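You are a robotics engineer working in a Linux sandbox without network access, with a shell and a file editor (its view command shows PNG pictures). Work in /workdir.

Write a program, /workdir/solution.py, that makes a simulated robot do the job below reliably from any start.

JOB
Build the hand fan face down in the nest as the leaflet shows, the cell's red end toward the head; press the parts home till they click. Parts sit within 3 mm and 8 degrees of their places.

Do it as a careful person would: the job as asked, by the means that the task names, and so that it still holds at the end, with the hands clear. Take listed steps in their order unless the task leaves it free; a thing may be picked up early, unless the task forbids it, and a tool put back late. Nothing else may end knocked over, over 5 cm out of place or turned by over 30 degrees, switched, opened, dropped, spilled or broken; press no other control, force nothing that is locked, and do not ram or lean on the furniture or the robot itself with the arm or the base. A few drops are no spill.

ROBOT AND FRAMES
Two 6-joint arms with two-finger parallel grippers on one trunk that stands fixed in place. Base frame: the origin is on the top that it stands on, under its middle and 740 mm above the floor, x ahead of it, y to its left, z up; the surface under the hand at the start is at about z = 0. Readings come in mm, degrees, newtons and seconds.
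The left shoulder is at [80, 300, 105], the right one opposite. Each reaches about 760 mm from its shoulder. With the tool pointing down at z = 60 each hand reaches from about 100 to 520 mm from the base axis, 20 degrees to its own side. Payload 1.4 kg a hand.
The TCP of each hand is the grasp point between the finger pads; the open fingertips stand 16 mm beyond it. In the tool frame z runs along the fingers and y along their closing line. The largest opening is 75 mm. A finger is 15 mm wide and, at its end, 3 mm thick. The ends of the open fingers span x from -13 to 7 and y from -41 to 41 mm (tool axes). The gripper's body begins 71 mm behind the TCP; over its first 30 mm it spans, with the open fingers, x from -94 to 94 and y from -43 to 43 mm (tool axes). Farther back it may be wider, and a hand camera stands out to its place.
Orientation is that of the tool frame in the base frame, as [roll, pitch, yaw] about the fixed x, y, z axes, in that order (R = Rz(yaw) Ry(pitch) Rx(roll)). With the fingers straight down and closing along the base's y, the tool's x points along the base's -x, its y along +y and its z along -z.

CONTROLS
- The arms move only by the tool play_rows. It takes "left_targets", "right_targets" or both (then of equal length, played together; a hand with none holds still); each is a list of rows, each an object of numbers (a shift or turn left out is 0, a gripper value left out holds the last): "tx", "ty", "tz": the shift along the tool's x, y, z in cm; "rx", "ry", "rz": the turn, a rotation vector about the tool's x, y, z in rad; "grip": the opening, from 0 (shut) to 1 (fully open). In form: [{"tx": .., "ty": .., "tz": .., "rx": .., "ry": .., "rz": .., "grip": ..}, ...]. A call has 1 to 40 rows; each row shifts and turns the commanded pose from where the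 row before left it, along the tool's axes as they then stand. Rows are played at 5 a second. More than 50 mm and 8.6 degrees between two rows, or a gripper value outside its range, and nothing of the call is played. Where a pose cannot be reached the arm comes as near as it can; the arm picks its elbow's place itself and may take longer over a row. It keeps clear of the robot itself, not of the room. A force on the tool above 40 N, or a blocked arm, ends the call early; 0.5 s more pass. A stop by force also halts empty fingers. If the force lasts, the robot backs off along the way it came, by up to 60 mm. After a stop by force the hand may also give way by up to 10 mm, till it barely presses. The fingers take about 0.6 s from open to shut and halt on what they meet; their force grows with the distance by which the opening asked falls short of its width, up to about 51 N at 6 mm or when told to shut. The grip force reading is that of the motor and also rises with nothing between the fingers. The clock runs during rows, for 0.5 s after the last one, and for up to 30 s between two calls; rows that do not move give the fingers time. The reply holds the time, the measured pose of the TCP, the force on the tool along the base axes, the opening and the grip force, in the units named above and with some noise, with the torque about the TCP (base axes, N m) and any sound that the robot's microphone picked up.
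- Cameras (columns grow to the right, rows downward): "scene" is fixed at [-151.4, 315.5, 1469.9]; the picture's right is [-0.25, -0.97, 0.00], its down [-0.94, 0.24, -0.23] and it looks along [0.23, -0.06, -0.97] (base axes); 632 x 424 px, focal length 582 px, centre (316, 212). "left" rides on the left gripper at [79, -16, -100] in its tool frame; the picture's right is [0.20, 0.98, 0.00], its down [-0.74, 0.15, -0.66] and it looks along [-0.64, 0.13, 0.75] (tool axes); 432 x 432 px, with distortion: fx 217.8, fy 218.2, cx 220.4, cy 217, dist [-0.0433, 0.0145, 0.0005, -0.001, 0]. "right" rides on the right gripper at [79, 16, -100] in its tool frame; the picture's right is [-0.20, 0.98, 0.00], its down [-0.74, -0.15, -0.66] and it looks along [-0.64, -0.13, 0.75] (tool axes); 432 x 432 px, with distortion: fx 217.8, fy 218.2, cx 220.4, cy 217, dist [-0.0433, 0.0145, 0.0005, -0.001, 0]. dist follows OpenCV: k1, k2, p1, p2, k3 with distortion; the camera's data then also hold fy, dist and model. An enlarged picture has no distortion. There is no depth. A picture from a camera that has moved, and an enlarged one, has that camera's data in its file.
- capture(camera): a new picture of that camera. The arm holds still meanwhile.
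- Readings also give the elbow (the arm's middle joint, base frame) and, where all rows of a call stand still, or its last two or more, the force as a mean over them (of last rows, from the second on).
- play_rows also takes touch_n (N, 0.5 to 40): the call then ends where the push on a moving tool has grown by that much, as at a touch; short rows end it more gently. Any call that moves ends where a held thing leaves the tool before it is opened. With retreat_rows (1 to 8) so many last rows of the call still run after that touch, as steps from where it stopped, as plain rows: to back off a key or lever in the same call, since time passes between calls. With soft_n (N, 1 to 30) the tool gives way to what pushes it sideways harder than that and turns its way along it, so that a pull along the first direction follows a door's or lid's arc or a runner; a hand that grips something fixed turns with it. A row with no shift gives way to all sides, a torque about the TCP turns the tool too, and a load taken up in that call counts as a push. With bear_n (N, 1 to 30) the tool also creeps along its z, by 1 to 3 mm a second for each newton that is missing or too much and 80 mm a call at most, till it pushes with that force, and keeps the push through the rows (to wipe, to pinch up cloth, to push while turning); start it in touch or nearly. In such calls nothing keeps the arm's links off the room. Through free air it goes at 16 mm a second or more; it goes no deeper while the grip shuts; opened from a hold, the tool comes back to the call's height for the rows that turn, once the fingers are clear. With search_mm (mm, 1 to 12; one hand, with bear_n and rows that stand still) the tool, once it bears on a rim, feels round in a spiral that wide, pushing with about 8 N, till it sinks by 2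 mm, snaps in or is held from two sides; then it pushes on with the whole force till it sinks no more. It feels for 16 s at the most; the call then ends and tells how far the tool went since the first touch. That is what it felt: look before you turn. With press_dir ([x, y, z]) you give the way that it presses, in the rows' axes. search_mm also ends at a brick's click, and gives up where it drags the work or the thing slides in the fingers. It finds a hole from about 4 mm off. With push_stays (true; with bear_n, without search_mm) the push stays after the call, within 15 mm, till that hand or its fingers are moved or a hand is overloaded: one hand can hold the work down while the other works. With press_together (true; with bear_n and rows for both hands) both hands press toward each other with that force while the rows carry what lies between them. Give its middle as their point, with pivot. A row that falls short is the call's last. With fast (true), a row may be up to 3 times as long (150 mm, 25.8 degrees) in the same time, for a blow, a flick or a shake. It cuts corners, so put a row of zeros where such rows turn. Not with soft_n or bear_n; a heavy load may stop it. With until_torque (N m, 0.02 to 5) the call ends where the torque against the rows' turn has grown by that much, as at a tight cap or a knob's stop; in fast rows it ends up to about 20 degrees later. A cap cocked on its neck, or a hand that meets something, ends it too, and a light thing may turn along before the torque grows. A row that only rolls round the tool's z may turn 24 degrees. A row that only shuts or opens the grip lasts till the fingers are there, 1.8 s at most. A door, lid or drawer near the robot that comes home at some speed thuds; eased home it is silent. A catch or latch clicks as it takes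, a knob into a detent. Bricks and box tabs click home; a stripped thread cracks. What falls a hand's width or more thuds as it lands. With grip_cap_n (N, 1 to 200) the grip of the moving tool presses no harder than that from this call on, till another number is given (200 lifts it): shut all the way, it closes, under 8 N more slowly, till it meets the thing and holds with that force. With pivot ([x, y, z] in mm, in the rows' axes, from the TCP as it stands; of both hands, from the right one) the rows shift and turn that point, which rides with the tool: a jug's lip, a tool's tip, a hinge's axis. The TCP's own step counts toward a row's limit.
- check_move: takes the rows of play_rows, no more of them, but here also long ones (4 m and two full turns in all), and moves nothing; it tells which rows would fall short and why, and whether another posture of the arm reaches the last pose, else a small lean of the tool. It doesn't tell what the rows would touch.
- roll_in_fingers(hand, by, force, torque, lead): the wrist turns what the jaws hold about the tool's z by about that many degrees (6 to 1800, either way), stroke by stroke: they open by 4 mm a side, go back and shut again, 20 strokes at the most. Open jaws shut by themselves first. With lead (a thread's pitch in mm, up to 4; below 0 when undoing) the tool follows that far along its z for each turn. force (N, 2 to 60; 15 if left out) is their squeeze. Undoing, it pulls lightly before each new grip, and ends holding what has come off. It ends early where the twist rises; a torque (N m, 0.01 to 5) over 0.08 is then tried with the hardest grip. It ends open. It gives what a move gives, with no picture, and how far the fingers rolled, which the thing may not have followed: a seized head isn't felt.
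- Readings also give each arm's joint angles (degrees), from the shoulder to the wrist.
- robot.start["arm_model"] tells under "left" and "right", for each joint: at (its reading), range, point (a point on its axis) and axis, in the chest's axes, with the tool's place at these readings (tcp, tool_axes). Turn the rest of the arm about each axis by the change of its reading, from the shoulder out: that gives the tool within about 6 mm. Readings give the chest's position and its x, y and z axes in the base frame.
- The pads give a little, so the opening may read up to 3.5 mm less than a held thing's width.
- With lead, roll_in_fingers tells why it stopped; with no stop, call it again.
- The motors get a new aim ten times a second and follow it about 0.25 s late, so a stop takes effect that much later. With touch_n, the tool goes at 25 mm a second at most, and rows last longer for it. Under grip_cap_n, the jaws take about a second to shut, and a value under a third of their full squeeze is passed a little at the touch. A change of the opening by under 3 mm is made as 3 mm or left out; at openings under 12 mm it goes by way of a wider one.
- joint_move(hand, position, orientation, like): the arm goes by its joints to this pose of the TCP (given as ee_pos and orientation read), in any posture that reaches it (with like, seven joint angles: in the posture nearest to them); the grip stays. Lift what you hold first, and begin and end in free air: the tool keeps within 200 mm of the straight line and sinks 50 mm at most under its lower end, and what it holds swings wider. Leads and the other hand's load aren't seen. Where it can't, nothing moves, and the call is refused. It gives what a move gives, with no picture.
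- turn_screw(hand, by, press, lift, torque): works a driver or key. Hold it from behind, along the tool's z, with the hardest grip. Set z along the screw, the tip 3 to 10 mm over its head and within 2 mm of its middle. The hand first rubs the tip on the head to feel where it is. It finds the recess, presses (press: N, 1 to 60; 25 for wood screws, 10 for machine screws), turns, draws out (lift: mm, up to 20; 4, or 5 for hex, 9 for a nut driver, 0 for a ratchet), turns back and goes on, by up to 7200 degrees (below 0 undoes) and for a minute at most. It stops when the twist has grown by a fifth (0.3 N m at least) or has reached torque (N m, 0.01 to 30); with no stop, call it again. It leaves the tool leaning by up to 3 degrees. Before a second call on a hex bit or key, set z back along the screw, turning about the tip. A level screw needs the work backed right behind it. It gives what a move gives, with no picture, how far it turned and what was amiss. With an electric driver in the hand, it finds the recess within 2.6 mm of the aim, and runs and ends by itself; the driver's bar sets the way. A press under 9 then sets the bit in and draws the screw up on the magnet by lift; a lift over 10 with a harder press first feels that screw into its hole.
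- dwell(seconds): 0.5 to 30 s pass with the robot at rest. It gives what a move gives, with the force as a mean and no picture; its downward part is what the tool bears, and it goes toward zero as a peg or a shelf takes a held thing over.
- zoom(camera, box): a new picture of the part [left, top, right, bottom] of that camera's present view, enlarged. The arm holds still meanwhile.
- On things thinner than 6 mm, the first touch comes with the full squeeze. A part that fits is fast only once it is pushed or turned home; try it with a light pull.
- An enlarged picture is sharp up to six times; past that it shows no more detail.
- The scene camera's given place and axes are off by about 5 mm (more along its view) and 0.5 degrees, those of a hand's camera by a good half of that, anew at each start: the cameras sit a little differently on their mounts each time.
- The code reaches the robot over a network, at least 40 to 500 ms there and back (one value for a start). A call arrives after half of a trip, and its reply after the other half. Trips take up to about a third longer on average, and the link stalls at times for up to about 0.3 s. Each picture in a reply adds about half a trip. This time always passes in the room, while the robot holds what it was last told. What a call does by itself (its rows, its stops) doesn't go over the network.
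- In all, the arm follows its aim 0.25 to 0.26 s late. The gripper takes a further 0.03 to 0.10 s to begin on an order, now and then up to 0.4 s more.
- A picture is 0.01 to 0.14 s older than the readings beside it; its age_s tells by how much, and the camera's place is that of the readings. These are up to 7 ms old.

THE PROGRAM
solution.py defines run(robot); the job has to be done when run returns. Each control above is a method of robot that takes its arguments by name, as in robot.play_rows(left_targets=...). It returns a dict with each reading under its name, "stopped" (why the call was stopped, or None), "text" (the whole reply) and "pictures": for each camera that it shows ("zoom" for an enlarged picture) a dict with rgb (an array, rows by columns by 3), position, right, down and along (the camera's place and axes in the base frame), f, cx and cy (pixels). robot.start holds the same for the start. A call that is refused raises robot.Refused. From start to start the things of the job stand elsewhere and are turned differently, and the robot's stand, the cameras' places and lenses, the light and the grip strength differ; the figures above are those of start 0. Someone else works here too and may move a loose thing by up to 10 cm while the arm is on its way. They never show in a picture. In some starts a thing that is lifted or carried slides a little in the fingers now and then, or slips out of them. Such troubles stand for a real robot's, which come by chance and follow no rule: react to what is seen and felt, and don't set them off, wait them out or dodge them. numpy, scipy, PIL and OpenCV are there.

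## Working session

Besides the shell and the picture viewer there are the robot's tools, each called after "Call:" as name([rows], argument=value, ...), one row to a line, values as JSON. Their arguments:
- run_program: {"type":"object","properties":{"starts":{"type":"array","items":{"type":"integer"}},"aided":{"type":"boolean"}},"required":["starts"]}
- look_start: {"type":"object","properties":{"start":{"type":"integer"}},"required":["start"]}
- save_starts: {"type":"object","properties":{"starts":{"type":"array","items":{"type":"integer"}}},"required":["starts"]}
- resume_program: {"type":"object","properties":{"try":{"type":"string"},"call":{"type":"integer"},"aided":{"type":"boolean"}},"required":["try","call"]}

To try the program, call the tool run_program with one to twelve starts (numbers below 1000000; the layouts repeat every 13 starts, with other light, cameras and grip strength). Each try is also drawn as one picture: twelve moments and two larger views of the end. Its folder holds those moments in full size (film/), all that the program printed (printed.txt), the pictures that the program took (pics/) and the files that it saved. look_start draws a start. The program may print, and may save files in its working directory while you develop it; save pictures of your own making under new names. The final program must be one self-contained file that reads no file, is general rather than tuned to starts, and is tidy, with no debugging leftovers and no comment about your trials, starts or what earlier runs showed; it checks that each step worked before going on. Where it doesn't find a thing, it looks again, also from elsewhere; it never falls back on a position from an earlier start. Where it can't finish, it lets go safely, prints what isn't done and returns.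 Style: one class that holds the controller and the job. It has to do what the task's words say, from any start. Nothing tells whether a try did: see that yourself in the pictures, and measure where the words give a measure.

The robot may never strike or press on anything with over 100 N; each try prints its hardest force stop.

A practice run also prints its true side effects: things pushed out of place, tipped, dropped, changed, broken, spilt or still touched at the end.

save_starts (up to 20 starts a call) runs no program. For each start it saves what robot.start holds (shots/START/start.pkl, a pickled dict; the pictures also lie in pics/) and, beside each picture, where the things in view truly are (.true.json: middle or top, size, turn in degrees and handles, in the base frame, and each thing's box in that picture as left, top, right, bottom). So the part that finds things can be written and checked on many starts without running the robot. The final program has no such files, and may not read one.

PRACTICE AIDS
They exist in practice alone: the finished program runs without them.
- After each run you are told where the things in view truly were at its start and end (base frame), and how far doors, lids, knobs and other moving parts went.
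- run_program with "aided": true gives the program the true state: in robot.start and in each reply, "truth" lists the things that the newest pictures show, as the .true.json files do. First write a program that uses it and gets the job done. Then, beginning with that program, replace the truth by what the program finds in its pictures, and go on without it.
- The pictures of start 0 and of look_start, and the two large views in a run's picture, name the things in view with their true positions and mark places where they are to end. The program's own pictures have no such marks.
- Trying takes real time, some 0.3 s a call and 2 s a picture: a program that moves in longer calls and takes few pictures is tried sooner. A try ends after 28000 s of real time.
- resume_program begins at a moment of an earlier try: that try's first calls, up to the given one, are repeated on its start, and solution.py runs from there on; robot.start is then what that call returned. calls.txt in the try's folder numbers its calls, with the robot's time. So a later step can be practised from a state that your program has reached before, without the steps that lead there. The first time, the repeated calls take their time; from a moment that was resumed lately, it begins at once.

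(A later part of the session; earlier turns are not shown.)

```bash
cd /workdir && cat src/d_arm* && sed -n 1,230p src/e_job*
```

```text
# ---------------------------------------------------------------- the arms

SHOULDER = (20.0, 105.0)
LINKS = np.array([264.0, 252.25, 74.0])
ELBOW_SET = 13.76
WRIST_TO_TCP = np.array([44.0, 0.0, 166.3])
LIMITS = np.array([(-148, 148), (-88, 118), (22, 175), (-88, 88), (-88, 88), (-118, 118)], float)
FRICTION = np.array([0.21, 0.55, 0.5, 0.31, 0.41, 0.37])
BACKLASH = np.array([0.15, 0, 0, 0.05, 0.05, 0])
STIFFNESS = np.array([80, 80, 80, 10, 10, 10]) * 1000 * (np.pi / 180) ** 2


def arm_chain(build, q):
    """Shoulder, elbow, wrist pitch joint and wrist centre for the joint angles q.

    The build tells where the arm stands and how the tool sits on its flange."""
    pitch = np.radians([q[1], q[1] + q[2] - ELBOW_SET, q[1] + q[2] + q[3]])
    out = np.cumsum([SHOULDER[0], *LINKS * np.sin(pitch)])
    up = np.cumsum([SHOULDER[1], *LINKS * np.cos(pitch)])
    return apply(build.stand, np.array([out * np.cos(np.radians(q[0])), out * np.sin(np.radians(q[0])), up]).T)


def tool_pose(build, q):
    a = np.radians(q)
    R = build.stand[:3, :3] @ turn([0, 0, a[0]]) @ turn([0, a[1:4].sum(), 0]) @ turn([a[4], 0, 0]) @ turn([0, 0, a[5]])
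    return pose(arm_chain(build, q)[-1] + R @ WRIST_TO_TCP, R) @ build.flange


def joint_angles(build, T):
    """Joint angles for a tool pose; out of reach they touch or leave LIMITS."""
    T = inv(build.stand) @ T @ inv(build.flange)
    x, y, z = T[:3, 3] - T[:3, :3] @ WRIST_TO_TCP
    swing = np.arctan2(y, x)
    M = turn([0, 0, -swing]) @ T[:3, :3]
    pitch = np.arctan2(M[0, 2], M[2, 2]) % (2 * np.pi)
    out, up = np.hypot(x, y) - SHOULDER[0] - LINKS[2] * np.sin(pitch), z - SHOULDER[1] - LINKS[2] * np.cos(pitch)
    a, b = LINKS[:2]
    bend = np.arccos(min(max((out ** 2 + up ** 2 - a ** 2 - b ** 2) / (2 * a * b), -1), 1))
    bend = max(bend, np.radians(LIMITS[2, 0] - ELBOW_SET))
    shoulder = np.arctan2(out, up) - np.arctan2(b * np.sin(bend), a + b * np.cos(bend))
    elbow = bend + np.radians(ELBOW_SET)
    return np.degrees([swing, shoulder, elbow, pitch - shoulder - elbow, -np.arcsin(min(max(M[1, 2], -1), 1)),
                       np.arctan2(M[1, 0], M[1, 1])])


def jacobian(build, q, point):
    """How a point that rides with the tool moves for a degree of each joint."""
    local = apply(inv(tool_pose(build, q)), point)
    return np.array([apply(tool_pose(build, q + d), local) - point for d in np.eye(6) / 100]).T * 100


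def room_in_joints(q):
    return min((q - LIMITS[:, 0]).min(), (LIMITS[:, 1] - q).min())


def straight(A, B, step, turn_step=6.0):
    """Poses from A (left out) to B along a straight line."""
    d = offset(A, B)
    n = int(max(np.linalg.norm(d[:3]) / step, np.degrees(np.linalg.norm(d[3:])) / turn_step)) + 1
    return [nudged(A, d * k / n) for k in range(1, n + 1)]


def grid(xs, ys, zs):
    return np.stack(np.meshgrid(xs, ys, zs), -1).reshape(-1, 3)


def finger_points():
    """Points on one finger, with its inner face at y = 0."""
    points = []
    for d in (0, 1.5, 3, 5, 7, 9, 12, 15, 19, 23, 28, 34, 41, 50, 58, 67, 76):
        back, inner, outer = (np.interp(d, FINGER[:, 0], FINGER[:, k]) for k in (1, 2, 3))
        back = min(back, -6.3 - 0.94 * d)
        points.append(grid(np.linspace(back, 6.5, 9 + (d > 8) * 5), np.linspace(inner, outer, 3), [TIP - d]))
    return np.vstack(points)


FINGER_POINTS = finger_points()
BALL = unit(np.array([p for p in grid(*[(-1, -0.4, 0.4, 1)] * 3) if np.abs(p).max() == 1]))
HAND_POINTS = np.vstack([grid([20, 40, 58, 79, 100], [-36, -12, 12, 36], [-84, -125]),
                         *[BALL * 38 + [-44, 0, z] for z in (-125, -166)]])
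BODY_POINTS = grid(np.linspace(-94, 8, 8), np.linspace(-1, 1, 9), [-60, -95])


def arm_points(build, q, T, width):
    """Points on the hand's body, the wrist and the forearm."""
    _, elbow, pitch_joint, wrist = arm_chain(build, q)
    outward = np.cross(pitch_joint - wrist, [np.sin(np.radians(q[0])), -np.cos(np.radians(q[0])), 0]) / LINKS[2]
    balls = [wrist + 45 * outward, pitch_joint, *[pitch_joint + (elbow - pitch_joint) * s for s in (0.25, 0.5)]]
    body = BODY_POINTS * [1, max(45, width / 2 + 28), 1]
    return np.vstack([apply(T, HAND_POINTS), apply(T, body), *[BALL * 42 + p for p in balls]])


def room_from_arm(arm, q, points):
    """How far points are from the limit that the robot keeps round an arm's foot and upper arm."""
    foot = np.linalg.norm((np.abs(points - [*arm.base, 0]) - [8.5, 84, 46.5]).clip(0), axis=1) - 26
    shoulder, elbow = arm_chain(arm.build, q)[:2]
    share = ((points - shoulder) @ (elbow - shoulder) / LINKS[0] ** 2).clip(0, 1)
    return np.minimum(foot, np.linalg.norm(points - shoulder - share[:, None] * (elbow - shoulder), axis=1) - 47)


def room_from_self(arm, q, T, width):
    """How far the hand and its camera are from that limit of their own arm."""
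    finger = FINGER_POINTS[::4] + [0, width / 2, 0]
    body = grid([-94, -64, -35, -6], [-44, 0, 44], [-60, -95])
    points = apply(T, np.vstack([finger, finger * [1, -1, 1], body, [77.5, -16 * arm.outward, -115]]))
    room = room_from_arm(arm, q, points)
    return min(room[:-1].min(), room[-1] - 17)


# ---------------------------------------------------------------- the bench as a map of heights

MAP_CORNER, MAP_SIZE = np.array([-300, -850]), (1000, 1700)
MAT_CELL = 4
TALL = 400.0


def cells(points):
    """Map rows and columns of points."""
    index = np.clip(np.rint(points[..., :2] - MAP_CORNER).astype(int), 0, np.array(MAP_SIZE) - 1)
    return index[..., 0], index[..., 1]


def round_kernel(radius):
    return cv2.getStructuringElement(cv2.MORPH_ELLIPSE, (2 * radius + 1,) * 2)


def paint_heights(heights, shape, T):
    corners = apply(T, shape.V)[shape.F[shape.normal @ T[2, :3] > 0.02]]
    layer = np.full_like(heights, -1)
    tops = corners[..., 2].max(1)
    pixels = np.rint((corners[..., :2] - MAP_CORNER)[..., ::-1] * 8).astype(np.int32)
    for k in np.argsort(tops):
        cv2.fillConvexPoly(layer, pixels[k], float(tops[k]), cv2.LINE_8, 3)
    np.maximum(heights, layer, out=heights)


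def headroom(heights, points):
    return (points[:, 2] - heights[cells(points)]).min()


def landed(view, part, T, heights):
    """The pose T moved along the line of sight till the part lies on what is under it."""
    below = cv2.erode(heights.clip(0), round_kernel(1))
    poses = [at_height(view, part, T, T[2, 3] + lift) for lift in np.arange(-8, 8.1, 0.25)]
    return min(poses, key=lambda P: abs(headroom(below, apply(P, part.shape.V))))


def widened(heights):
    """The map as it is and with everything on it widened, by margin."""
    maps = {0: heights, 1: cv2.dilate(heights, round_kernel(1)), 3: cv2.dilate(heights, round_kernel(3))}
    for narrow, wide in ((3, 6), (6, 12), (12, 21)):
        maps[wide] = cv2.dilate(maps[narrow], round_kernel(3), iterations=(wide - narrow) // 3)
    return maps


def mat_points():
    x, y = np.meshgrid(*[np.arange(0, n, MAT_CELL) + c for n, c in zip(MAP_SIZE, MAP_CORNER)], indexing="ij")
    return np.stack([x, y, 0 * x], -1)


def behind_mat(mat, paper, least):
    """Heights beyond the last green seen in each lane: there the cartons stand, and the leaflet that leans back."""
    patches, _ = ndimage.label(ndimage.binary_opening(mat, np.ones((2, 3))))
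    mat = (np.bincount(patches.ravel())[patches] > 400) & (patches > 0)
    rows = np.arange(len(mat))[:, None]
    bulky = ndimage.grey_opening(~mat & (rows * MAT_CELL > least - MAP_CORNER[0]), 110 // MAT_CELL)
    last = ((mat & ~np.logical_or.accumulate(bulky)) * rows).max(0)
    last = ndimage.grey_opening(ndimage.grey_closing(last, 80 // MAT_CELL), 130 // MAT_CELL)
    strip = np.take_along_axis(paper, np.minimum(last + np.arange(1, 6)[:, None], len(mat) - 1), 0).sum(0) > 0
    leaflet = ndimage.binary_erosion(ndimage.binary_opening(ndimage.binary_closing(strip, np.ones(5)), np.ones(60)),
                                     np.ones(9))
    depth = np.arange(MAP_SIZE[0])[:, None] - np.maximum(last * MAT_CELL, least - MAP_CORNER[0]).repeat(MAT_CELL)
    return np.where(depth > 0, np.where(leaflet.repeat(MAT_CELL), np.minimum(15 + 2.8 * depth, TALL), TALL), -1)


# ---------------------------------------------------------------- the job


class FanBuilder:
    """Controller of both arms and the job that they do."""

    def __init__(self, robot):
        self.robot = robot
        self.arms = [self.new_arm(side) for side in ("left", "right")]
        self.parts = new_parts()
        self.things = {part.name: part for part in [new_part("pallet", pallet(), 180), *self.parts]}
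        self.places = {}
        self.built = {"nest": np.eye(4)}
        self.mast, self.assembly, self.nest, self.nest_sights = mast(), nest(), None, []
        self.mat, self.paper = (np.zeros(mat_points().shape[:2], kind) for kind in (bool, int))
        self.clicks = 0
        self.failed, self.doubts = [], []
        self.random = np.random.default_rng(0)
        self.remap()

    def new_arm(self, side):
        start = self.robot.start
        base = np.add(start["arm_model"][side]["point"][0], start["chest position"])[:2]
        arm = SimpleNamespace(side=side, base=base, outward=np.sign(base[1]), lens=start["pictures"][side], load=None,
                              lead=np.zeros(6), play=np.zeros(6), errors=np.zeros(6), calibrated=False)
        arm.given = arm.build = SimpleNamespace(stand=pose([*base, 0]), flange=np.eye(4))
        arm.rest = joint_angles(arm.given, self.post(arm, 75 * arm.outward, 200, 130))
        self.read(arm, start)
        arm.given_mount = arm.mount = inv(tool_pose(arm.given, arm.q)) @ camera_pose(arm.lens)
        return arm

    # ------------------------------------------------------------ moving

    def read(self, arm, reply):
        T = pose(reply[arm.side + "_ee_pos"], rot("xyz", reply[arm.side + "_orientation"]))
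        arm.q, arm.width = joint_angles(arm.given, T), reply[arm.side + "_grip_width"]
        arm.force = np.array(reply[arm.side + "_wrist_force"])

    def joints(self, arm):
        """True joint angles."""
        return arm.q + arm.play + arm.errors

    def hand(self, arm):
        """True pose of the tool."""
        return tool_pose(arm.build, self.joints(arm))

    def play(self, arm, rows, **options):
        reply = self.robot.play_rows(**{arm.side + "_targets": rows}, **options)
        self.read(arm, reply)
        self.heard(reply) #D
        self.listen(reply)
        if arm.load and (arm.width < arm.load.width / 2 or "left the tool" in reply["text"]):
            part, T = arm.load.part, self.hand(arm) @ arm.load.pose
            arm.lead = np.zeros(6)
            self.forget(part, apply(T, part.middle), T)
            self.let_go(arm, arm.width + 8, 25)
            raise RuntimeError("the %s slipped out of the fingers" % part.name)
        return reply

    def listen(self, reply):
        """Counts the catches that take and those that let go again."""
        for line in reply["text"].splitlines():
            if line.startswith("heard"):
                self.clicks += line.count("snap") + line.count("click") - line.count("pop")

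    def command(self, arm, aims, still=0):
        """Plays joint aims (as the motors read them) as rows. The present aim lies arm.lead ahead of the reading."""
        poses = [tool_pose(arm.given, arm.q + arm.lead)]
        for q in aims:
            poses += straight(poses[-1], tool_pose(arm.given, q), 45, 8.3)
        steps = [np.r_[D[:3, 3] / 10, rotvec(D)].tolist() for A, B in zip(poses, poses[1:]) for D in [inv(A) @ B]]
        rows = [dict(zip(("tx", "ty", "tz", "rx", "ry", "rz"), step)) for step in steps] + [{}] * still
        for first in range(0, len(rows), 40):
            reply = self.play(arm, rows[first:first + 40])
            if reply["stopped"] or "out of reach" in reply["text"]:
                arm.lead = np.zeros(6)
                return False
        arm.lead = aims[-1] - arm.q
        return True

    def follow(self, arm, path):
        """Moves through true joint angles in free air, each joint led by as much as its friction holds it back."""
        aims, lead, before = [], np.zeros(6), self.joints(arm)
        for q in path:
            step, before = q - before, q
            lead = np.clip(lead + step * 8, -FRICTION, FRICTION)
            arm.play = np.where(np.abs(step) > 0.02, -BACKLASH * np.sign(step), arm.play)
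            aims.append(q - arm.errors - arm.play + lead)
        done = self.command(arm, aims, still=1)
        arm.lead = lead * done
        return done

    def slide(self, arm, T, step=15):
        return self.follow(arm, [joint_angles(arm.build, P) for P in straight(self.hand(arm), T, step)])

    def settle(self, arm, T, point=(0, 0, TIP), within=(0.6, 0.3, 0.3, 0.5), tries=8):
        """Brings a point of the tool to where it is at T, using only the joints that move it most finely.

        within: how far off it may stay (mm) for the shoulder and two wrist joints, and (degrees) for the roll."""
        fine = [1, 3, 4, 5]
        for _ in range(tries):
            q, hand = self.joints(arm), self.hand(arm)
            J = jacobian(arm.build, q, apply(hand, point))[:, fine]
            roll = np.degrees(rotvec(inv(hand) @ T)[2])
            roll *= abs(roll) > within[3]
            step = np.linalg.solve(J[:, :3], apply(T, point) - apply(hand, point) - roll * J[:, 3])
            step = np.append(step * (np.abs(step) * np.linalg.norm(J[:, :3], axis=0) > within[:3]), roll)
            print("      settle", apply(T, point) - apply(hand, point), step) #D
            if not step.any():
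                return True
            aim = np.zeros(6)
            aim[fine] = 0.85 * step
            lead = FRICTION * np.sign(aim)
            self.command(arm, [arm.q + aim + lead], still=1)
            arm.lead = lead
        return False

    def dipped(self, arm, q, depth):
        """Joint angles at which the shoulder alone has brought the fingertips lower by the depth."""
        slope = jacobian(arm.build, q, apply(tool_pose(arm.build, q), [0, 0, TIP]))[2, 1]
        return q - np.eye(6)[1] * depth / slope

    def bear(self, arm, T, point, force):
        """Pushes down at a point that rides with the tool: the soft joints are aimed beyond the pose T."""
        q, start = joint_angles(arm.build, T), arm.q + arm.lead
        give = jacobian(arm.build, q, apply(T, point))[2] * -force / STIFFNESS
        aim = q - arm.errors - arm.play + give + np.clip(give, -FRICTION, FRICTION)
        return self.command(arm, np.linspace(start, aim, 2 + int(np.abs(aim - start).max() / 1.2))[1:], still=2)

    def relax(self, arm):
        """Takes the push off, leaving the tool where it is."""
        self.command(arm, np.linspace(arm.q + arm.lead, arm.q, 4)[1:], still=1)

    def grip(self, arm, width, force=200):
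        q = arm.q
        self.play(arm, [{"grip": float(np.clip(width / 75, 0, 1))}], grip_cap_n=force)
        arm.lead = arm.lead + q - arm.q

    # ------------------------------------------------------------ keeping clear

    def remap(self, without=(), also=()):
        """Maps the heights of all that is known."""
        heights = np.float32(behind_mat(self.mat, self.paper, 415))
        paint_heights(heights, self.mast, np.eye(4))
        self.no_mat = cv2.dilate(np.uint8(heights > 0), round_kernel(6))
        foot = solid([box(-36, 36, -100, 100, 0, 20), disc(36, 0, 70)])
        for shape, T in [*[(foot, pose([*arm.base, 0])) for arm in self.arms], *self.standing(without), *also]:
            paint_heights(heights, shape, T)
        self.maps = widened(heights)

    def standing(self, without=()):
        """Shapes and poses of the assembly and the loose things."""
        loose = [(self.things[name].shape, T) for name, T in self.places.items() if name not in without]
        return loose + [(self.assembly, self.nest)] * (self.nest is not None and "nest" not in without)

    def finger_room(self, T, width, margin):
        points = FINGER_POINTS + [0, width / 2, 0]
        return headroom(self.maps[margin], apply(T, np.vstack([points, points * [1, -1, 1]])))

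    def body_room(self, arm, q, T, width, margin):
        """Room above the mapped things and beside the other arm, which is parked."""
        points = arm_points(arm.build, q, T, width)
        other = next(other for other in self.arms if other is not arm)
        beside = room_from_arm(other, other.rest, np.vstack([points, apply(T, [0, 0, TIP])])).min()
        return min(headroom(self.maps[margin], points), beside - margin / 2)

    def airy(self, arm, q, margin):
        """Whether the arm and what it holds are clear of everything by the margin."""
        T, gap = tool_pose(arm.build, q), min(margin, 10)
        if room_in_joints(q) < 1 or room_from_self(arm, q, T, arm.width) < 2 + gap / 2:
            return False
        if min(self.body_room(arm, q, T, arm.width, margin), self.finger_room(T, arm.width, margin)) < gap:
            return False
        return arm.load is None or headroom(self.maps[margin], apply(T @ arm.load.pose, arm.load.part.shape.V)) > gap

    def eased(self, arm, T):
        """Joint angles for a pose on the way; where the wrist cannot bend enough, the tool leans outward."""
        return np.minimum(joint_angles(arm.build, T), [np.inf, np.inf, np.inf, 84, np.inf, np.inf])

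    def swing(self, arm, a, b):
        """Joint angles from a (left out) to b, the tool keeping to an even slope."""
        heights = [tool_pose(arm.build, q)[2, 3] for q in (a, b)]
        for n in range(int(np.abs(b - a).max() / 9) + 1, 200):
            poses = [tool_pose(arm.build, a + (b - a) * k / n) for k in range(n + 1)]
            for T, z in zip(poses, np.linspace(*heights, n + 1)):
                T[2, 3] = z
            steps = np.array([offset(A, B) for A, B in zip(poses, poses[1:])])
            if np.linalg.norm(steps[:, :3], axis=1).max() < 32 and np.linalg.norm(steps[:, 3:], axis=1).max() < 0.12:
                return [self.eased(arm, T) for T in poses[1:]]

    def clear_swing(self, arm, a, b, margin):
        return all(self.airy(arm, q, margin) for q in self.swing(arm, a, b)[::-1])

    def rise(self, arm, *poses):
        """Joint angles along straight lines through the poses, the first left out."""
        return [self.eased(arm, T) for A, B in zip(poses, poses[1:]) for T in straight(A, B, 20)]

    def way_out(self, arm, T, height, margin):
        """Joint angles from a pose out into free air: up to the height at least, and if need be toward open space."""
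        roll = np.clip(joint_angles(arm.build, T)[5], -100, 100)
        haven = self.post(arm, self.bearing(arm, T[:3, 3]), 240, 130) @ spin("z", roll)
        for share in (0, 0.1, 0.2, 0.4, 0.7, 1):
            for z in np.arange(max(height, T[2, 3] + 15 * (share > 0)), 220, 12):
                above = raised(T, z - T[2, 3])
                out = nudged(above, share * offset(above, haven))
                if self.airy(arm, self.eased(arm, out), margin):
                    return self.rise(arm, T, above, out)
        return None

    def detour(self, arm, a, b, margin):
        """Stops on a free way between two postures, found among chance postures ever further from the direct one."""
        trees = [[[a]], [[b]]]
        for n in range(500):
            stray = min(1, 0.15 + n / 200) * self.random.uniform(-1, 1, 6) * [220, 220, 100, 0.3, 0.5, 0.8]
            q = self.eased(arm, nudged(tool_pose(arm.build, a + (b - a) * self.random.random()), stray))
            if not self.airy(arm, q, margin):
                continue
            links = []
            for tree in trees:
                nearest = sorted(tree[1:], key=lambda stops: np.abs(stops[-1] - q).sum())[:2]
                for stops in tree[:1] + nearest:
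                    if self.clear_swing(arm, stops[-1], q, margin):
                        tree.append(stops + [q])
                        links.append(tree[-1])
                        break
            if len(links) == 2:
                return links[0] + links[1][-2::-1]
        return None
```

```bash
cd /workdir && sed -n 230,461p src/e_job*
```

```text
        return None

    def route(self, arm, goal, margin):
        """A free way to the goal: up, across and down, or else round about.

        A load is carried low. An empty hand stays above any loose part, wherever that may lie by now."""
        start, last = self.hand(arm), [joint_angles(arm.build, goal)]
        least = 80 * (np.linalg.norm(offset(start, goal)[:2]) > 40 and not arm.load)
        for height in np.arange(max(least, min(start[2, 3], goal[2, 3])), max(140, start[2, 3], goal[2, 3]) + 13, 12):
            A, B = (raised(T, max(0, height - T[2, 3])) for T in (start, goal))
            a, b = self.eased(arm, A), self.eased(arm, B)
            if self.airy(arm, a, margin) and self.clear_swing(arm, a, b, margin):
                return self.rise(arm, start, A) + self.swing(arm, a, b) + self.rise(arm, B, goal)[:-1] + last
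        up, down = (self.way_out(arm, T, least, margin) for T in (start, goal))
        stops = up and down and self.detour(arm, up[-1], down[-1], margin)
        return stops and up + [q for a, b in zip(stops, stops[1:]) for q in self.swing(arm, a, b)] + down[::-1] + last

    def post(self, arm, bearing, radius, height, lean=0):
        """The tool pointing down, or leaning outward, square to the arm."""
        return pose([*arm.base, height]) @ spin("z", bearing) @ pose([radius, 0, 0]) @ DOWN @ spin("y", -lean)

    def bearing(self, arm, point):
        return np.degrees(np.arctan2(*(point[:2] - arm.base)[::-1]))

    def reach(self, arm, goal):
        """Takes the tool to the goal if there is a free way, and tells whether there was."""
        for other in self.arms:
            if other is not arm and not other.parked:
                self.park(other)
        path = self.route(arm, goal, 12) or self.route(arm, goal, 3) or self.route(arm, goal, 0)
        if path is None:
            print("NO WAY", arm.side, goal.round(4).tolist()) #D
            self.checkpoint("noway") #D
            return False
        path = [q for q, before in zip(path, [self.joints(arm)] + path) if np.abs(q - before).max() > 1e-3]
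        arm.parked = False
        if path and not self.follow(arm, path):
            raise RuntimeError("the %s arm was stopped on its way" % arm.side)
        return True

    def travel(self, arm, goal):
        if not self.reach(arm, goal):
            raise RuntimeError("no free way for the %s arm" % arm.side)

    def park(self, arm):
        self.travel(arm, tool_pose(arm.build, arm.rest))
        arm.parked = True

    # ------------------------------------------------------------ looking

    def zoom(self, camera, centre, half):
        reply = self.robot.zoom(camera=camera, box=[int(v) for v in (*centre - half, *centre + half)])
        self.heard(reply, True) #D
        self.listen(reply)
        return reply["pictures"]["zoom"]

    def look(self, arm, point=None, radius=None):
        """An enlarged picture of a ball round the point, or the whole view."""
        lens = arm.lens
        size = lens["rgb"].shape[0]
        centre, half = np.full(2, size / 2), size / 2
        if point is not None:
            X = apply(inv(self.hand(arm) @ arm.mount), point)
            ray = X[:2] / max(X[2], 1)
            half = int(np.clip(lens["f"] * radius / max(X[2], 1) * np.sqrt(1 + ray @ ray), size / 12, size / 2))
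            centre = np.clip(ray * lens["f"] + [lens["cx"], lens["cy"]], half, size - half).astype(int)
        picture = self.zoom(arm.side, centre, half)
        q = joint_angles(arm.given, camera_pose(picture) @ inv(arm.given_mount))
        arm.lead, arm.q = arm.lead + arm.q - q, q
        view = as_view(picture, self.hand(arm) @ arm.mount)
        view.screens = [(gripper(arm.width, 1.0), self.hand(arm))]
        return view

    def overhead(self, point=None, radius=None):
        """The scene camera's picture of the surroundings of a point, or its whole view."""
        lens = self.robot.start["pictures"]["scene"]
        size = np.array(lens["rgb"].shape[1::-1])
        centre = half = size / 2
        if point is not None:
            view = as_view(lens, camera_pose(lens))
            half = size * np.clip(radius * pixels_per_mm(view, point) / size[1], 1 / 12, 1 / 2)
            centre = np.clip(project(view, point), half, size - half)
        picture = self.zoom("scene", centre, half)
        return as_view(picture, camera_pose(picture))

    def note_mat(self, view, reach):
        """Marks where the view shows bare mat, and votes on whether the rest is paper or cardboard."""
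        points = mat_points()
        uv = project(view, points).clip(-9, 9999)
        shown = (np.linalg.norm(points - view.T[:3, 3], axis=-1) < reach) & inside(view, uv)
        shown &= sample(np.float32(cv2.dilate(screened(view), round_kernel(8))), uv) == 0
        bare = sample(np.float32(green(view, 0.11)), uv) > 0.9
        r, _, b = sample(view.smooth, uv).transpose(2, 0, 1)
        self.mat |= shown & bare
        self.paper += (shown & ~bare) * np.where(r - b > 0.17 * (r + b), -3, r > 110)

    # ------------------------------------------------------------ the nest, and what it tells of the arms

    def spot_nest(self, view, look, step):
        """Searches a wide view for the nest, round points a step apart, and checks the best guesses enlarged."""
        guesses = []
        for point in grid(range(120, 400, step), range(-400, 401, step), [0]):
            if inside(view, project(view, point)):
                poses = [pose(point) @ spin("z", a) @ pose([0, 60, 0]) for a in range(0, 360, 6)]
                guesses += [fit([(view, self.assembly)], T, [9, 9, 9, 2, 2, 5], 5, count=400)
                            for T in search(view, self.assembly, poses, 0.58 * step, 3, keep=2)]
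        for guess in sorted(guesses, key=lambda g: -g.gain)[:3]:
            near = look(apply(guess.T, [0, -60, 10]), 140)
            seen = fit([(near, self.assembly)], guess.T, [9, 9, 12, 2, 2, 5], 5)
            print("nest guess", seen.T[:3, 3], heading(seen.T), seen.met) #D
            if seen.met > 0.45:
                return pose(ground(near, project(near, seen.T[:3, 3])), rot("z", heading(seen.T)))
        return None

    def seek_nest(self):
        """Looks for the nest with the hands' cameras."""
        for bearing in (-30, 0, -60):
            for arm in self.arms:
                self.grip(arm, 0)
                self.travel(arm, self.post(arm, bearing * arm.outward, 250, 200, 15))
                T = self.spot_nest(self.look(arm), lambda point, radius: self.look(arm, point, radius), 65)
                if T is not None:
                    return T
        raise RuntimeError("the nest is not to be seen")

    def measure_mount(self, arm):
        """Finds how the camera sits on the hand from the outlines of the fingers."""
        sights = []
        for width in (10, 70):
            self.grip(arm, width)
            for y in {0} if width < 20 else {-width / 2, width / 2}:
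                view = self.look(arm, apply(self.hand(arm), [0, y, 8]), 20)
                view.T, view.screens = arm.mount, []
                shape = solid(fingers(arm.width, sections=FINGER[:4]))
                shape.sharp[:] = False
                sights.append((view, shape))
        fits = [fit(sights, pose(depth * arm.mount[:3, 2]), [6, 4, 6, 0.25, 0.25, 0.25], 2.5, expected=np.eye(4))
                for depth in (-8, 0, 8)]
        best = max(fits, key=lambda f: f.met)
        print("mount", arm.side, offset(np.eye(4), best.T).round(3), best.met) #D
        arm.mount = inv(best.T) @ arm.mount
        self.grip(arm, 0)

    def views_of(self, arm, points, lowest, tries):
        """Postures in free air from which the hand's camera has the points in view, not too low in the picture."""
        found = []
        bounds = (-35, 150, 95, -15, -25, -70), (35, 400, 190, 15, 20, 70)
        for aside, radius, height, *turns in self.random.uniform(*bounds, (tries, 6)):
            T = self.post(arm, self.bearing(arm, points.mean(0)) + aside, radius, height) @ spin("xyz", turns)
            X = apply(inv(T @ arm.mount), points)
            rays = X[:, :2] / np.maximum(X[:, 2:], 1)
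            if np.abs(rays).max() < 0.9 and rays[:, 1].max() < lowest and X[:, 2].mean() < 420:
                q = joint_angles(arm.build, T)
                found += [q] * bool(room_in_joints(q) > 4 and self.airy(arm, q, 21))
        return found

    def viewpoints(self, arm, count):
        """Postures, as unlike as may be, that show the nest."""
        found = np.array(self.views_of(arm, apply(self.nest, grid([-50, 50], [-165, 45], [10])), 0.45, 2500))
        if len(found) < count:
            raise RuntimeError("the %s hand cannot get a view of the nest" % arm.side)
        marks = np.c_[found[:, 1:3], found[:, 1:4].sum(1), found[:, 4:]] / [30, 40, 20, 15, 50]
        chosen = [np.argmin(np.linalg.norm(marks - marks.mean(0), axis=1))]
        while len(chosen) < count:
            chosen.append(np.argmax(np.linalg.norm(marks[:, None] - marks[chosen], axis=2).min(1)))
        return found[chosen[:1] + sorted(chosen[1:], key=lambda k: found[k, 5])]

    def calibrate(self, arm):
        """Looks at the nest from several postures to learn the errors of the arm's readings."""
        for q in self.viewpoints(arm, 8):
            if not (self.airy(arm, q, 6) and self.reach(arm, tool_pose(arm.build, q))):
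                continue
            if not arm.calibrated:
                self.measure_mount(arm)
                arm.calibrated = True
            known = sum(sight[0] is arm for sight in self.nest_sights)
            view = self.look(arm, apply(self.nest, [0, -60, 10]), 115 if known else 150)
            self.keep(view, "calib") #D
            guesses = search(view, self.assembly, [self.nest @ spin("z", a) for a in (-6, -3, 0, 3, 6)],
                             20 if known else 55, 2)
            seen = best_fit(view, self.assembly, guesses, [20, 20, 20, 4, 4, 4], 5)
            if seen.met > 0.4:
                spread = 1.5 * seen.spread + spread_of([0.5, 0.5, 0.4, 0.1, 0.1, 0.1])
                weight = np.linalg.cholesky(np.linalg.inv(spread)).T
                self.nest_sights.append((arm, arm.q + arm.play, inv(view.T) @ seen.T, weight))
                self.solve_errors()
        print(arm.side, "errors", arm.errors, "flange", arm.build.flange[:3, 3], "stand", arm.build.stand[:3, 3], "sights", len(self.nest_sights)) #D
        if sum(sight[0] is arm for sight in self.nest_sights) < 3:
            raise RuntimeError("the %s hand's camera does not recognise the nest" % arm.side)
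        self.remap()

    def solve_errors(self):
        """Joint errors, builds and the nest's pose that agree best with all sights of the nest."""
        arms = [arm for arm in self.arms if arm.calibrated]
        sigma = np.r_[0.7, 0.7, 1, 2, 2, 2, 0.7, 0.4, 1.2, np.radians([0.25] * 3), 2, 2, 3, 0.7, 0.7]

        def adopt(x):
            self.nest = pose([x[0], x[1], 0], rot("z", x[2]))
            for arm, values in zip(arms, x[3:].reshape(len(arms), -1) * sigma):
                arm.errors = values[:6]
                arm.build = SimpleNamespace(stand=arm.given.stand @ pose(values[12:15], rot("xy", values[15:])),
                                            flange=pose(values[6:9], turn(values[9:12])))

        def misses(x):
            adopt(x)
            return np.concatenate([x[3:]] + [
                weight @ offset(self.nest, tool_pose(arm.build, q + arm.errors) @ arm.mount @ seen)
                for arm, q, seen, weight in self.nest_sights])

        start = np.r_[self.nest[:2, 3], heading(self.nest), np.zeros(len(sigma) * len(arms))]
        adopt(least_squares(misses, start, loss="soft_l1", f_scale=2.5).x)

    def get_ready(self):
        """Draws the hands back from the leaflet, finds the nest and gets to know both arms."""
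        for arm in self.arms:
            self.slide(arm, self.post(arm, 0, 185, 130), 30)
            arm.parked = True
        for arm in self.arms:
            self.park(arm)
        view = self.overhead()
        rough = self.spot_nest(view, self.overhead, 200)
        self.note_mat(view, np.inf)
        self.nest = self.seek_nest() if rough is None else rough
        self.remap()
        self.arms.sort(key=lambda arm: np.linalg.norm(arm.base - self.nest[:2, 3]))
        for arm in self.arms:
            self.calibrate(arm)
        self.mat[:], self.paper[:] = False, 0
        if rough is not None:
            view.T = self.nest @ inv(rough) @ view.T
            self.note_mat(view, np.inf)
        self.remap()
```

```bash
cd /workdir && cat src/h_move*
```

```text
    # ------------------------------------------------------------ taking and setting down

    def sight(self, arm, part, T):
        """The pose of a loose part in a close look, if it still lies about at T."""
        view = self.look(arm, apply(T, part.middle), part.radius + 14)
        self.keep(view, "sight " + part.name) #D
        poses = [pose(T[:3, 3] + [0, 0, h], rot("z", a) @ T[:3, :3]) for a in (-4, 0, 4) for h in (-2, 1, 4)]
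        tilt = 0.5 if part.fell is None else 3
        screens = self.fixed() * (part.fell is None)
        seen = self.locate(view, part, poses, 12, (4, 4, 2, tilt, tilt, 4), screens)
        if seen.met < 0.38:
            print("  sight failed", seen.met) #D
            return None
        expected = pose([*seen.T[:2, 3], T[2, 3]], rot("z", heading(seen.T @ inv(T))) @ T[:3, :3])
        free = seen.T[2, 3] - T[2, 3] #D
        seen = fit([(view, part.shape)], seen.T, (4, 4, 1.2, tilt, tilt, 4), 0.4, screens, expected)
        print("  sight", offset(T, seen.T) * [1, 1, 1, 57, 57, 57], seen.met, "r", np.linalg.norm(seen.T[:2, 3] - arm.base), "free z", free) #D
        return seen.T

    def regard(self, load, view, sigma):
        """Updates the pose of the held part from a picture, allowing for its having slid between the pads."""
        shape, hand = load.part.shape, self.hand(load.arm)
        expected, cell = hand @ load.pose, max(0.5, 1.3 * shape.gleam)
        mirroring = [(gripper(load.arm.width, 1 + 2 * shape.gleam), hand)] * (shape.gleam > 0)
        guesses = [expected] + search(view, shape, [expected], 2 * sigma[0] + 0.5, cell, mirroring, keep=2)
        seen = held = best_fit(view, shape, guesses, spread_of(sigma, hand), 0.6, mirroring, expected, bloom=0.1)
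        slid = held #D
        if held.met < 0.65:
            slides = [hand @ pose([0, 0, TIP - 3 + z]) @ spin("y", a) @ pose([0, 0, 3 - TIP]) @ load.pose
                      for z in np.arange(-3, 8, 1.5) for a in range(-42, 43, 6)]
            slid = best_fit(view, shape, search(view, shape, slides, 0.6, cell, mirroring),
                            spread_of((0.6, 0.2, 1, 1, 4, 1.5), hand), 0.8, mirroring, bloom=0.1)
            seen = likelier(held, slid, 0.15)
        before = load.pose #D
        if seen.met > 0.33:
            load.pose = inv(hand) @ seen.T
        print("  in hand", offset(before, load.pose) * [1, 1, 1, 57, 57, 57], held.met, held.gain, slid.met, slid.gain, "SLID" if seen is not held else "") #D

    def look_at_load(self, load, more):
        return self.look(load.arm, apply(self.hand(load.arm) @ load.pose, load.part.middle), load.part.radius + more)

    def depth_of(self, way, T):
        """How far the fingertips reach below the top of the part at T."""
        return apply(T, way.part.shape.V)[:, 2].max() - apply(T @ way.grasp.pose, [0, 0, TIP])[2] + way.grasp.lean / 9

    def pick(self, way):
        """Goes to a loose part, takes a close look and takes it."""
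        arm, part = way.arm, way.part
        self.failed.append(way.start @ way.grasp.pose)
        self.grip(arm, way.grasp.opening)
        self.travel(arm, raised(way.start @ way.grasp.pose, self.depth_of(way, way.start) + 18))
        seen = self.sight(arm, part, way.start)
        if seen is None:
            self.forget(part, way.start[:3, 3])
            raise RuntimeError("the %s is no longer where it was" % part.name)
        self.take(way, seen, 22)
        self.failed.pop()

    def take(self, way, T, lift):
        """Lowers the open fingers round the part at T, grips it and lifts it."""
        arm, part, grasp = way.arm, way.part, way.grasp
        goal = T @ grasp.pose
        above = raised(goal, self.depth_of(way, T) + 3)
        self.slide(arm, above)
        self.settle(arm, above, within=(2, 0.7, 0.7, 1.5), tries=3)
        self.slide(arm, raised(goal, 1), 6)
        self.settle(arm, goal, within=(0.35, 0.6, 0.6, 2), tries=5)
        before = self.hand(arm)
        there = np.linalg.norm(offset(goal, before)[:3]) < 3
        if there:
            self.grip(arm, 0, grasp.squeeze)
        print("  grip", arm.width, grasp.width, "off", offset(goal, before)[:3], offset(goal, self.hand(arm))[:3]) #D
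        if not (there and -5 < arm.width - grasp.width < 2):
            self.let_go(arm, grasp.opening, above[2, 3] - goal[2, 3] + 15)
            self.forget(part, T[:3, 3])
            raise RuntimeError("the fingers missed the " + part.name)
        way.pose, way.width = pose([0, 0, -0.4]) @ inv(before) @ T, arm.width
        way.pose[1, 3] = inv(grasp.pose)[1, 3]
        arm.load, part.fell = way, None
        self.places.pop(part.name, None)
        self.remap()
        self.slide(arm, raised(self.hand(arm), lift), 8)
        view = self.look_at_load(way, 8)
        self.keep(view, "held " + part.name) #D
        self.regard(way, view, (1.5, 0.3, 0.5, 1, 2, 2))

    def let_go(self, arm, width, rise):
        arm.load = None
        self.grip(arm, width)
        self.slide(arm, raised(self.hand(arm), rise), 8)

    def lay_aside(self, load):
        """Chooses a spot on the mat for a part that was meant for its seat."""
        puts, rest = self.puts(load.part), load.part.rests[0]
        self.remap()
        if not self.choose_spot(load.part, load, rest, rest, puts):
            raise RuntimeError("there is no room to set the %s down" % load.part.name)
        self.failed.append(self.nest @ load.seat @ load.grasp.pose)
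        load.seat = None

    def set_down(self, load):
        arm, part = load.arm, load.part
        self.travel(arm, raised(load.low @ inv(load.pose), 18))
        self.regard(load, self.look_at_load(load, 8), (0.15, 0.1, 0.15, 0.3, 0.5, 0.5))
        goal = load.low @ inv(load.pose)
        self.slide(arm, raised(goal, 1.5), 5)
        self.follow(arm, [self.dipped(arm, self.joints(arm), self.hand(arm)[2, 3] - goal[2, 3] + 0.8)])
        self.relax(arm)
        self.places[part.name] = load.rest
        self.let_go(arm, load.grasp.opening + 4, 30)
        self.remap()

    # ------------------------------------------------------------ fitting parts in

    def seat_in(self, view, part, seat, screens):
        """Poses of the nest and of a seat in it as this picture shows them, whatever is left of the arm's errors."""
        middle = pose(apply(inv(self.nest), ground(view, view.size / 2, 30)))
        shape = joined([(self.assembly, inv(middle))])
        expected = self.nest @ middle
        guesses = [expected] + search(view, shape, [raised(expected, h) for h in (-2, 0, 2)], 5, 0.7, screens, keep=2)
        seen = best_fit(view, shape, guesses, [1.5, 1.5, 1, 0.25, 0.25, 0.4], 1, screens, expected, 2500)
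        print("  nest", offset(expected, seen.T) * [1, 1, 1, 57, 57, 57], seen.met) #D
        nest_pose = work = seen.T @ inv(middle)
        if part.host != "nest":
            parts = joined([(self.things[name].shape, inv(middle) @ T)
                            for name, T in self.built.items() if name != "nest"])
            before = seen.T #D
            seen = fit([(view, parts)], seen.T, [0.5, 0.5, 0.2, 0.1, 0.1, 0.7], 0.7, screens, count=2000)
            print("  work", offset(before, seen.T) * [1, 1, 1, 57, 57, 57], seen.met) #D
            work = seen.T @ inv(middle)
        return nest_pose, work @ seat

    def aim(self, load, aside):
        """Pose of the seat, shifted a little along the hand's axes, as one picture shows it with the held part."""
        arm, part = load.arm, load.part
        view = self.look_at_load(load, 28)
        self.keep(view, "hover " + part.name) #D
        self.regard(load, view, (0.15, 0.1, 0.15, 0.3, 0.5, 0.5))
        nest, seat = self.seat_in(view, part, load.seat, [(part.shape, self.hand(arm) @ load.pose)])
        self.drawn(view, [(self.assembly, nest), (part.shape, self.hand(arm) @ load.pose)], "hover " + part.name) #D
        return pose([*self.hand(arm)[:2, :2] @ aside, 0]) @ seat

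    def lower_in(self, load, entries, aside):
        """One try at lowering the held part into its seat; gives the height above the seat that it came to.

        It passes each entry by the shoulder alone, since every joint that starts to move adds a sideways error."""
        arm, part = load.arm, load.part

        def above(height):
            return raised(seat, height) @ inv(load.pose)

        def before(entry):
            return tool_pose(arm.build, self.dipped(arm, joint_angles(arm.build, above(entry - 0.5)), -2.5))

        def gap():
            return (inv(seat) @ self.hand(arm) @ load.pose)[2, 3]

        def dip(height):
            self.follow(arm, [self.dipped(arm, self.joints(arm), gap() - height)])
        where = lambda: (inv(seat) @ self.hand(arm) @ load.pose)[:3, 3] #D

        seat, end = self.aim(load, aside), max(part.short, part.catch - 0.5)
        for entry in entries:
            if gap() > entry + 6:
                self.slide(arm, before(entry), 5)
                seat = self.aim(load, aside)
            self.settle(arm, before(entry), load.pose[:3, 3], tries=8 if entry == entries[0] else 5)
            first = where() #D
            dip(max(entry - 2.5, end))
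            print("  start", first, "dipped", where()) #D
        height = np.inf
        while end + 2 < gap() < height - 0.7:
            height = gap()
            self.settle(arm, above(max(end + 1, height - 3.5)), load.pose[:3, 3], tries=2)
            print("  slid", where()) #D
        if not part.short and gap() < end + 4:
            dip(end - 2)
        print("  lowered", where(), arm.force) #D
        self.second_opinion(load, seat, seat) #D
        height = gap()
        self.relax(arm)
        return height

    def insert(self, load):
        """Brings the held part into its seat, as deep as it goes lightly; tells whether it went in."""
        arm, part, entries = load.arm, load.part, load.part.entries
        self.travel(arm, raised(self.nest @ load.seat, entries[0] + 9) @ inv(load.pose))
        self.checkpoint("over " + part.name) #D
        for n, aside in enumerate([(0, 0), (0, 0), (1.1, 0), (-1.1, 0), (0, 0.8), (0, -0.8)]):
            height = self.lower_in(load, entries, aside)
            if height < part.release + 0.2 * n or self.clicks > self.clicks_due():
                self.let_go(arm, load.grasp.width + 6, self.depth_of(load, np.eye(4)) + 10)
                return True
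            self.slide(arm, raised(self.hand(arm), part.entries[0] + 9 - height), 5)
            if np.abs(np.subtract(entries, height)).min() > 1.2 and height < entries[0]:
                entries = sorted([*part.entries, height], reverse=True)
        return False

    def clicks_due(self):
        return sum(part.catch > 0 for part in self.parts if part.name in self.built)

    def inspect(self, arm, part, seat):
        """Poses, as the arm sees them now, of a seat and of the part that should be in it (None if not seen)."""
        view = self.look(arm, apply(self.nest @ seat, part.middle), part.radius + 25)
        nest, seat = self.seat_in(view, part, seat, [(part.shape, self.nest @ seat)])
        screens, cell = [(self.assembly, nest)], max(0.5, 1.3 * part.shape.gleam)
        flat = best_fit(view, part.shape, [raised(seat, height) for height in (0, 2, 4)],
                        [0.4, 0.4, 3, 2, 2, 2], 1, screens, seat, bloom=0.1)
        lean = min(15, 300 / part.radius)
        poses = [raised(seat, height) @ spin("xy", tilt) for height in (3, 7)
                 for tilt in ((0, 0), (lean, 0), (-lean, 0), (0, lean), (0, -lean))]
        askew = best_fit(view, part.shape, search(view, part.shape, poses, 8, cell, screens),
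                         [3, 3, 3, 8, 8, 6], 1, screens, bloom=0.1)
        seen = likelier(flat, askew, 0.11)
        T = seen.T if seen.T[2, 3] > seat[2, 3] else at_height(view, part, seen.T, seat[2, 3])
        self.keep(view, "placed " + part.name, seat=seat, nest=nest) #D
        self.drawn(view, [(self.assembly, nest), (part.shape, seen.T)], "placed " + part.name) #D
        print("  placed", offset(np.eye(4), inv(seat) @ seen.T) * [1, 1, 1, 57, 57, 57], flat.met, flat.gain, askew.met, askew.gain, "ASKEW" if seen is askew else "") #D
        return seat, T if seen.met > 0.27 else None

    def poise(self, arm, part, seat, presses):
        """Brings the fingertips over a part, ready to press it; gives their pose in the seat's frame."""
        self.remap(without=("nest",))
        _, T, hold = max(((*self.best_turn(arm, part, self.nest @ seat, hold, hold.width), hold) for hold in presses),
                         key=lambda o: o[0] - np.linalg.norm(offset(self.hand(arm), o[1] @ o[2].pose)[3:]) / 20)
        self.remap(also=[(part.shape, raised(self.nest @ seat, 4))])
        self.travel(arm, raised(T @ hold.pose, 28))
        self.grip(arm, hold.width)
        return inv(self.nest @ seat) @ T @ hold.pose

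    def push(self, arm, goal, most):
        """Presses with the fingertips, harder and harder till it clicks or the force is at its most."""
        self.slide(arm, raised(goal, 5), 5)
        self.settle(arm, raised(goal, 5), within=(1, 0.5, 0.5, 2))
        self.slide(arm, goal, 3)
        for force in range(4, most + 1, 5):
            if not self.bear(arm, goal, (0, 0, TIP), force) or self.clicks > self.clicks_due():
                break
        print("  push", force, offset(goal, self.hand(arm))[:3], arm.force) #D
        self.relax(arm)
        self.slide(arm, raised(self.hand(arm), 18), 8)

    def centre(self, way, seat):
        """Pinches from all sides, just above the guides, to nudge a part that has stayed on them into the seat."""
        arm, part = way.arm, way.part
        level = raised(seat, part.entries[0] + 0.8 - apply(way.grasp.pose, [0, 0, TIP])[2])
        poses = [level @ S @ way.grasp.pose for S in part.turns]
        for pair in (poses[::2], poses[1::2]):
            T = max(pair, key=lambda T: room_in_joints(joint_angles(arm.build, T)))
            self.grip(arm, way.grasp.width + 12)
            self.travel(arm, raised(T, 22))
            self.slide(arm, raised(T, 1), 6)
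            self.settle(arm, T, within=(0.4, 0.4, 0.4, 2))
            self.grip(arm, way.grasp.width + 0.6, 8)
            self.let_go(arm, way.grasp.width + 6, 22)

    def drive_home(self, way):
        """Checks the part in its seat and presses it till it clicks; gives its pose in the nest, if it is home.

        A part that will not go home is taken out again."""
        arm, part = way.arm, way.part
        for n in range(4):
            press = self.poise(arm, part, way.seat, part.presses[n % len(part.presses)])
            seat, T = self.inspect(arm, part, way.seat)
            clicked = self.clicks > self.clicks_due()
            if T is None:
                break
            miss = offset(np.eye(4), inv(seat) @ T)
            aside, height, tilt = np.linalg.norm(miss[:2]), miss[2], np.degrees(np.linalg.norm(miss[3:5]))
            turned_off = abs(np.degrees(miss[5])) > part.twist and part.period > 15
            down = aside < 1.8 and height < 1.8 and tilt < 5 and not turned_off
            if clicked or down and (not part.catch or n == 3):
                return way.seat @ spin("z", np.degrees(miss[5]))
            if part.short and aside < 5 and n < 2:
                print("centre") #D
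                self.centre(way, seat)
            elif aside > 2.5 or tilt > 20 or turned_off or n == 3:
                self.grip(arm, way.grasp.width + 6)
                self.take(way, T, part.entries[0] + 10)
                return None
            else:
                self.push(arm, seat @ pose(miss[:3]) @ press, (29 if n else 24) if part.catch else 9)
            if self.clicks > self.clicks_due():
                return way.seat @ spin("z", np.degrees(miss[5]))
        self.forget(part, apply(seat, part.middle), seat)
        raise RuntimeError("the %s is not in its seat" % part.name)

    def advance(self, part):
        """Takes the part a stage further: to a better spot on the mat, or home."""
        way = next((arm.load for arm in self.arms if arm.load), None)
        if way is None:
            if part.name not in self.places:
                self.seek(part)
            way = self.plan(part)
            print("plan", part.name, way.arm.side, "direct" if way.seat is not None else "relay", round(way.ease, 2), way.grasp.lean) #D
            if way.start is not None:
                self.pick(way)
        if way.arm.load and way.seat is not None and not self.insert(way):
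            self.lay_aside(way)
        if way.seat is None:
            self.set_down(way)
            return
        home = self.drive_home(way)
        if home is not None:
            self.built[part.name] = home
            self.assembly = joined([(self.assembly, np.eye(4)), (part.shape, home)])
            self.clicks, self.failed = self.clicks_due(), []
        self.remap()

    def build_in(self, part):
        trouble = "the %s does not go home" % part.name
        part.searches = 0
        for _ in range(8):
            try:
                self.advance(part)
            except (RuntimeError, self.robot.Refused) as error:
                trouble = error
                print("TROUBLE", error) #D
                self.checkpoint("trouble") #D
                self.remap()
            if part.name in self.built:
                self.checkpoint("built " + part.name) #D
                return
        raise RuntimeError(trouble)

    # ------------------------------------------------------------ the whole job

    def withdraw(self, arm):
        """Sets down what the hand still holds and takes the hand out of the way."""
        if arm.load:
            if arm.load.seat is not None:
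                self.lay_aside(arm.load)
            self.set_down(arm.load)
        if not arm.parked:
            self.park(arm)

    def run(self):
        try:
            self.get_ready()
            self.checkpoint("ready") #D
            self.survey()
            self.checkpoint("surveyed") #D
            for part in self.parts:
                self.build_in(part)
        except (RuntimeError, self.robot.Refused) as error:
            print("Stopped: %s." % error)
        for arm in self.arms:
            try:
                self.withdraw(arm)
            except (RuntimeError, self.robot.Refused) as error:
                print("The %s hand is not clear: %s." % (arm.side, error))
        left = [part.name for part in self.parts if part.name not in self.built]
        print("Not built in: %s." % ", ".join(left) if left else "The fan is built.")
```

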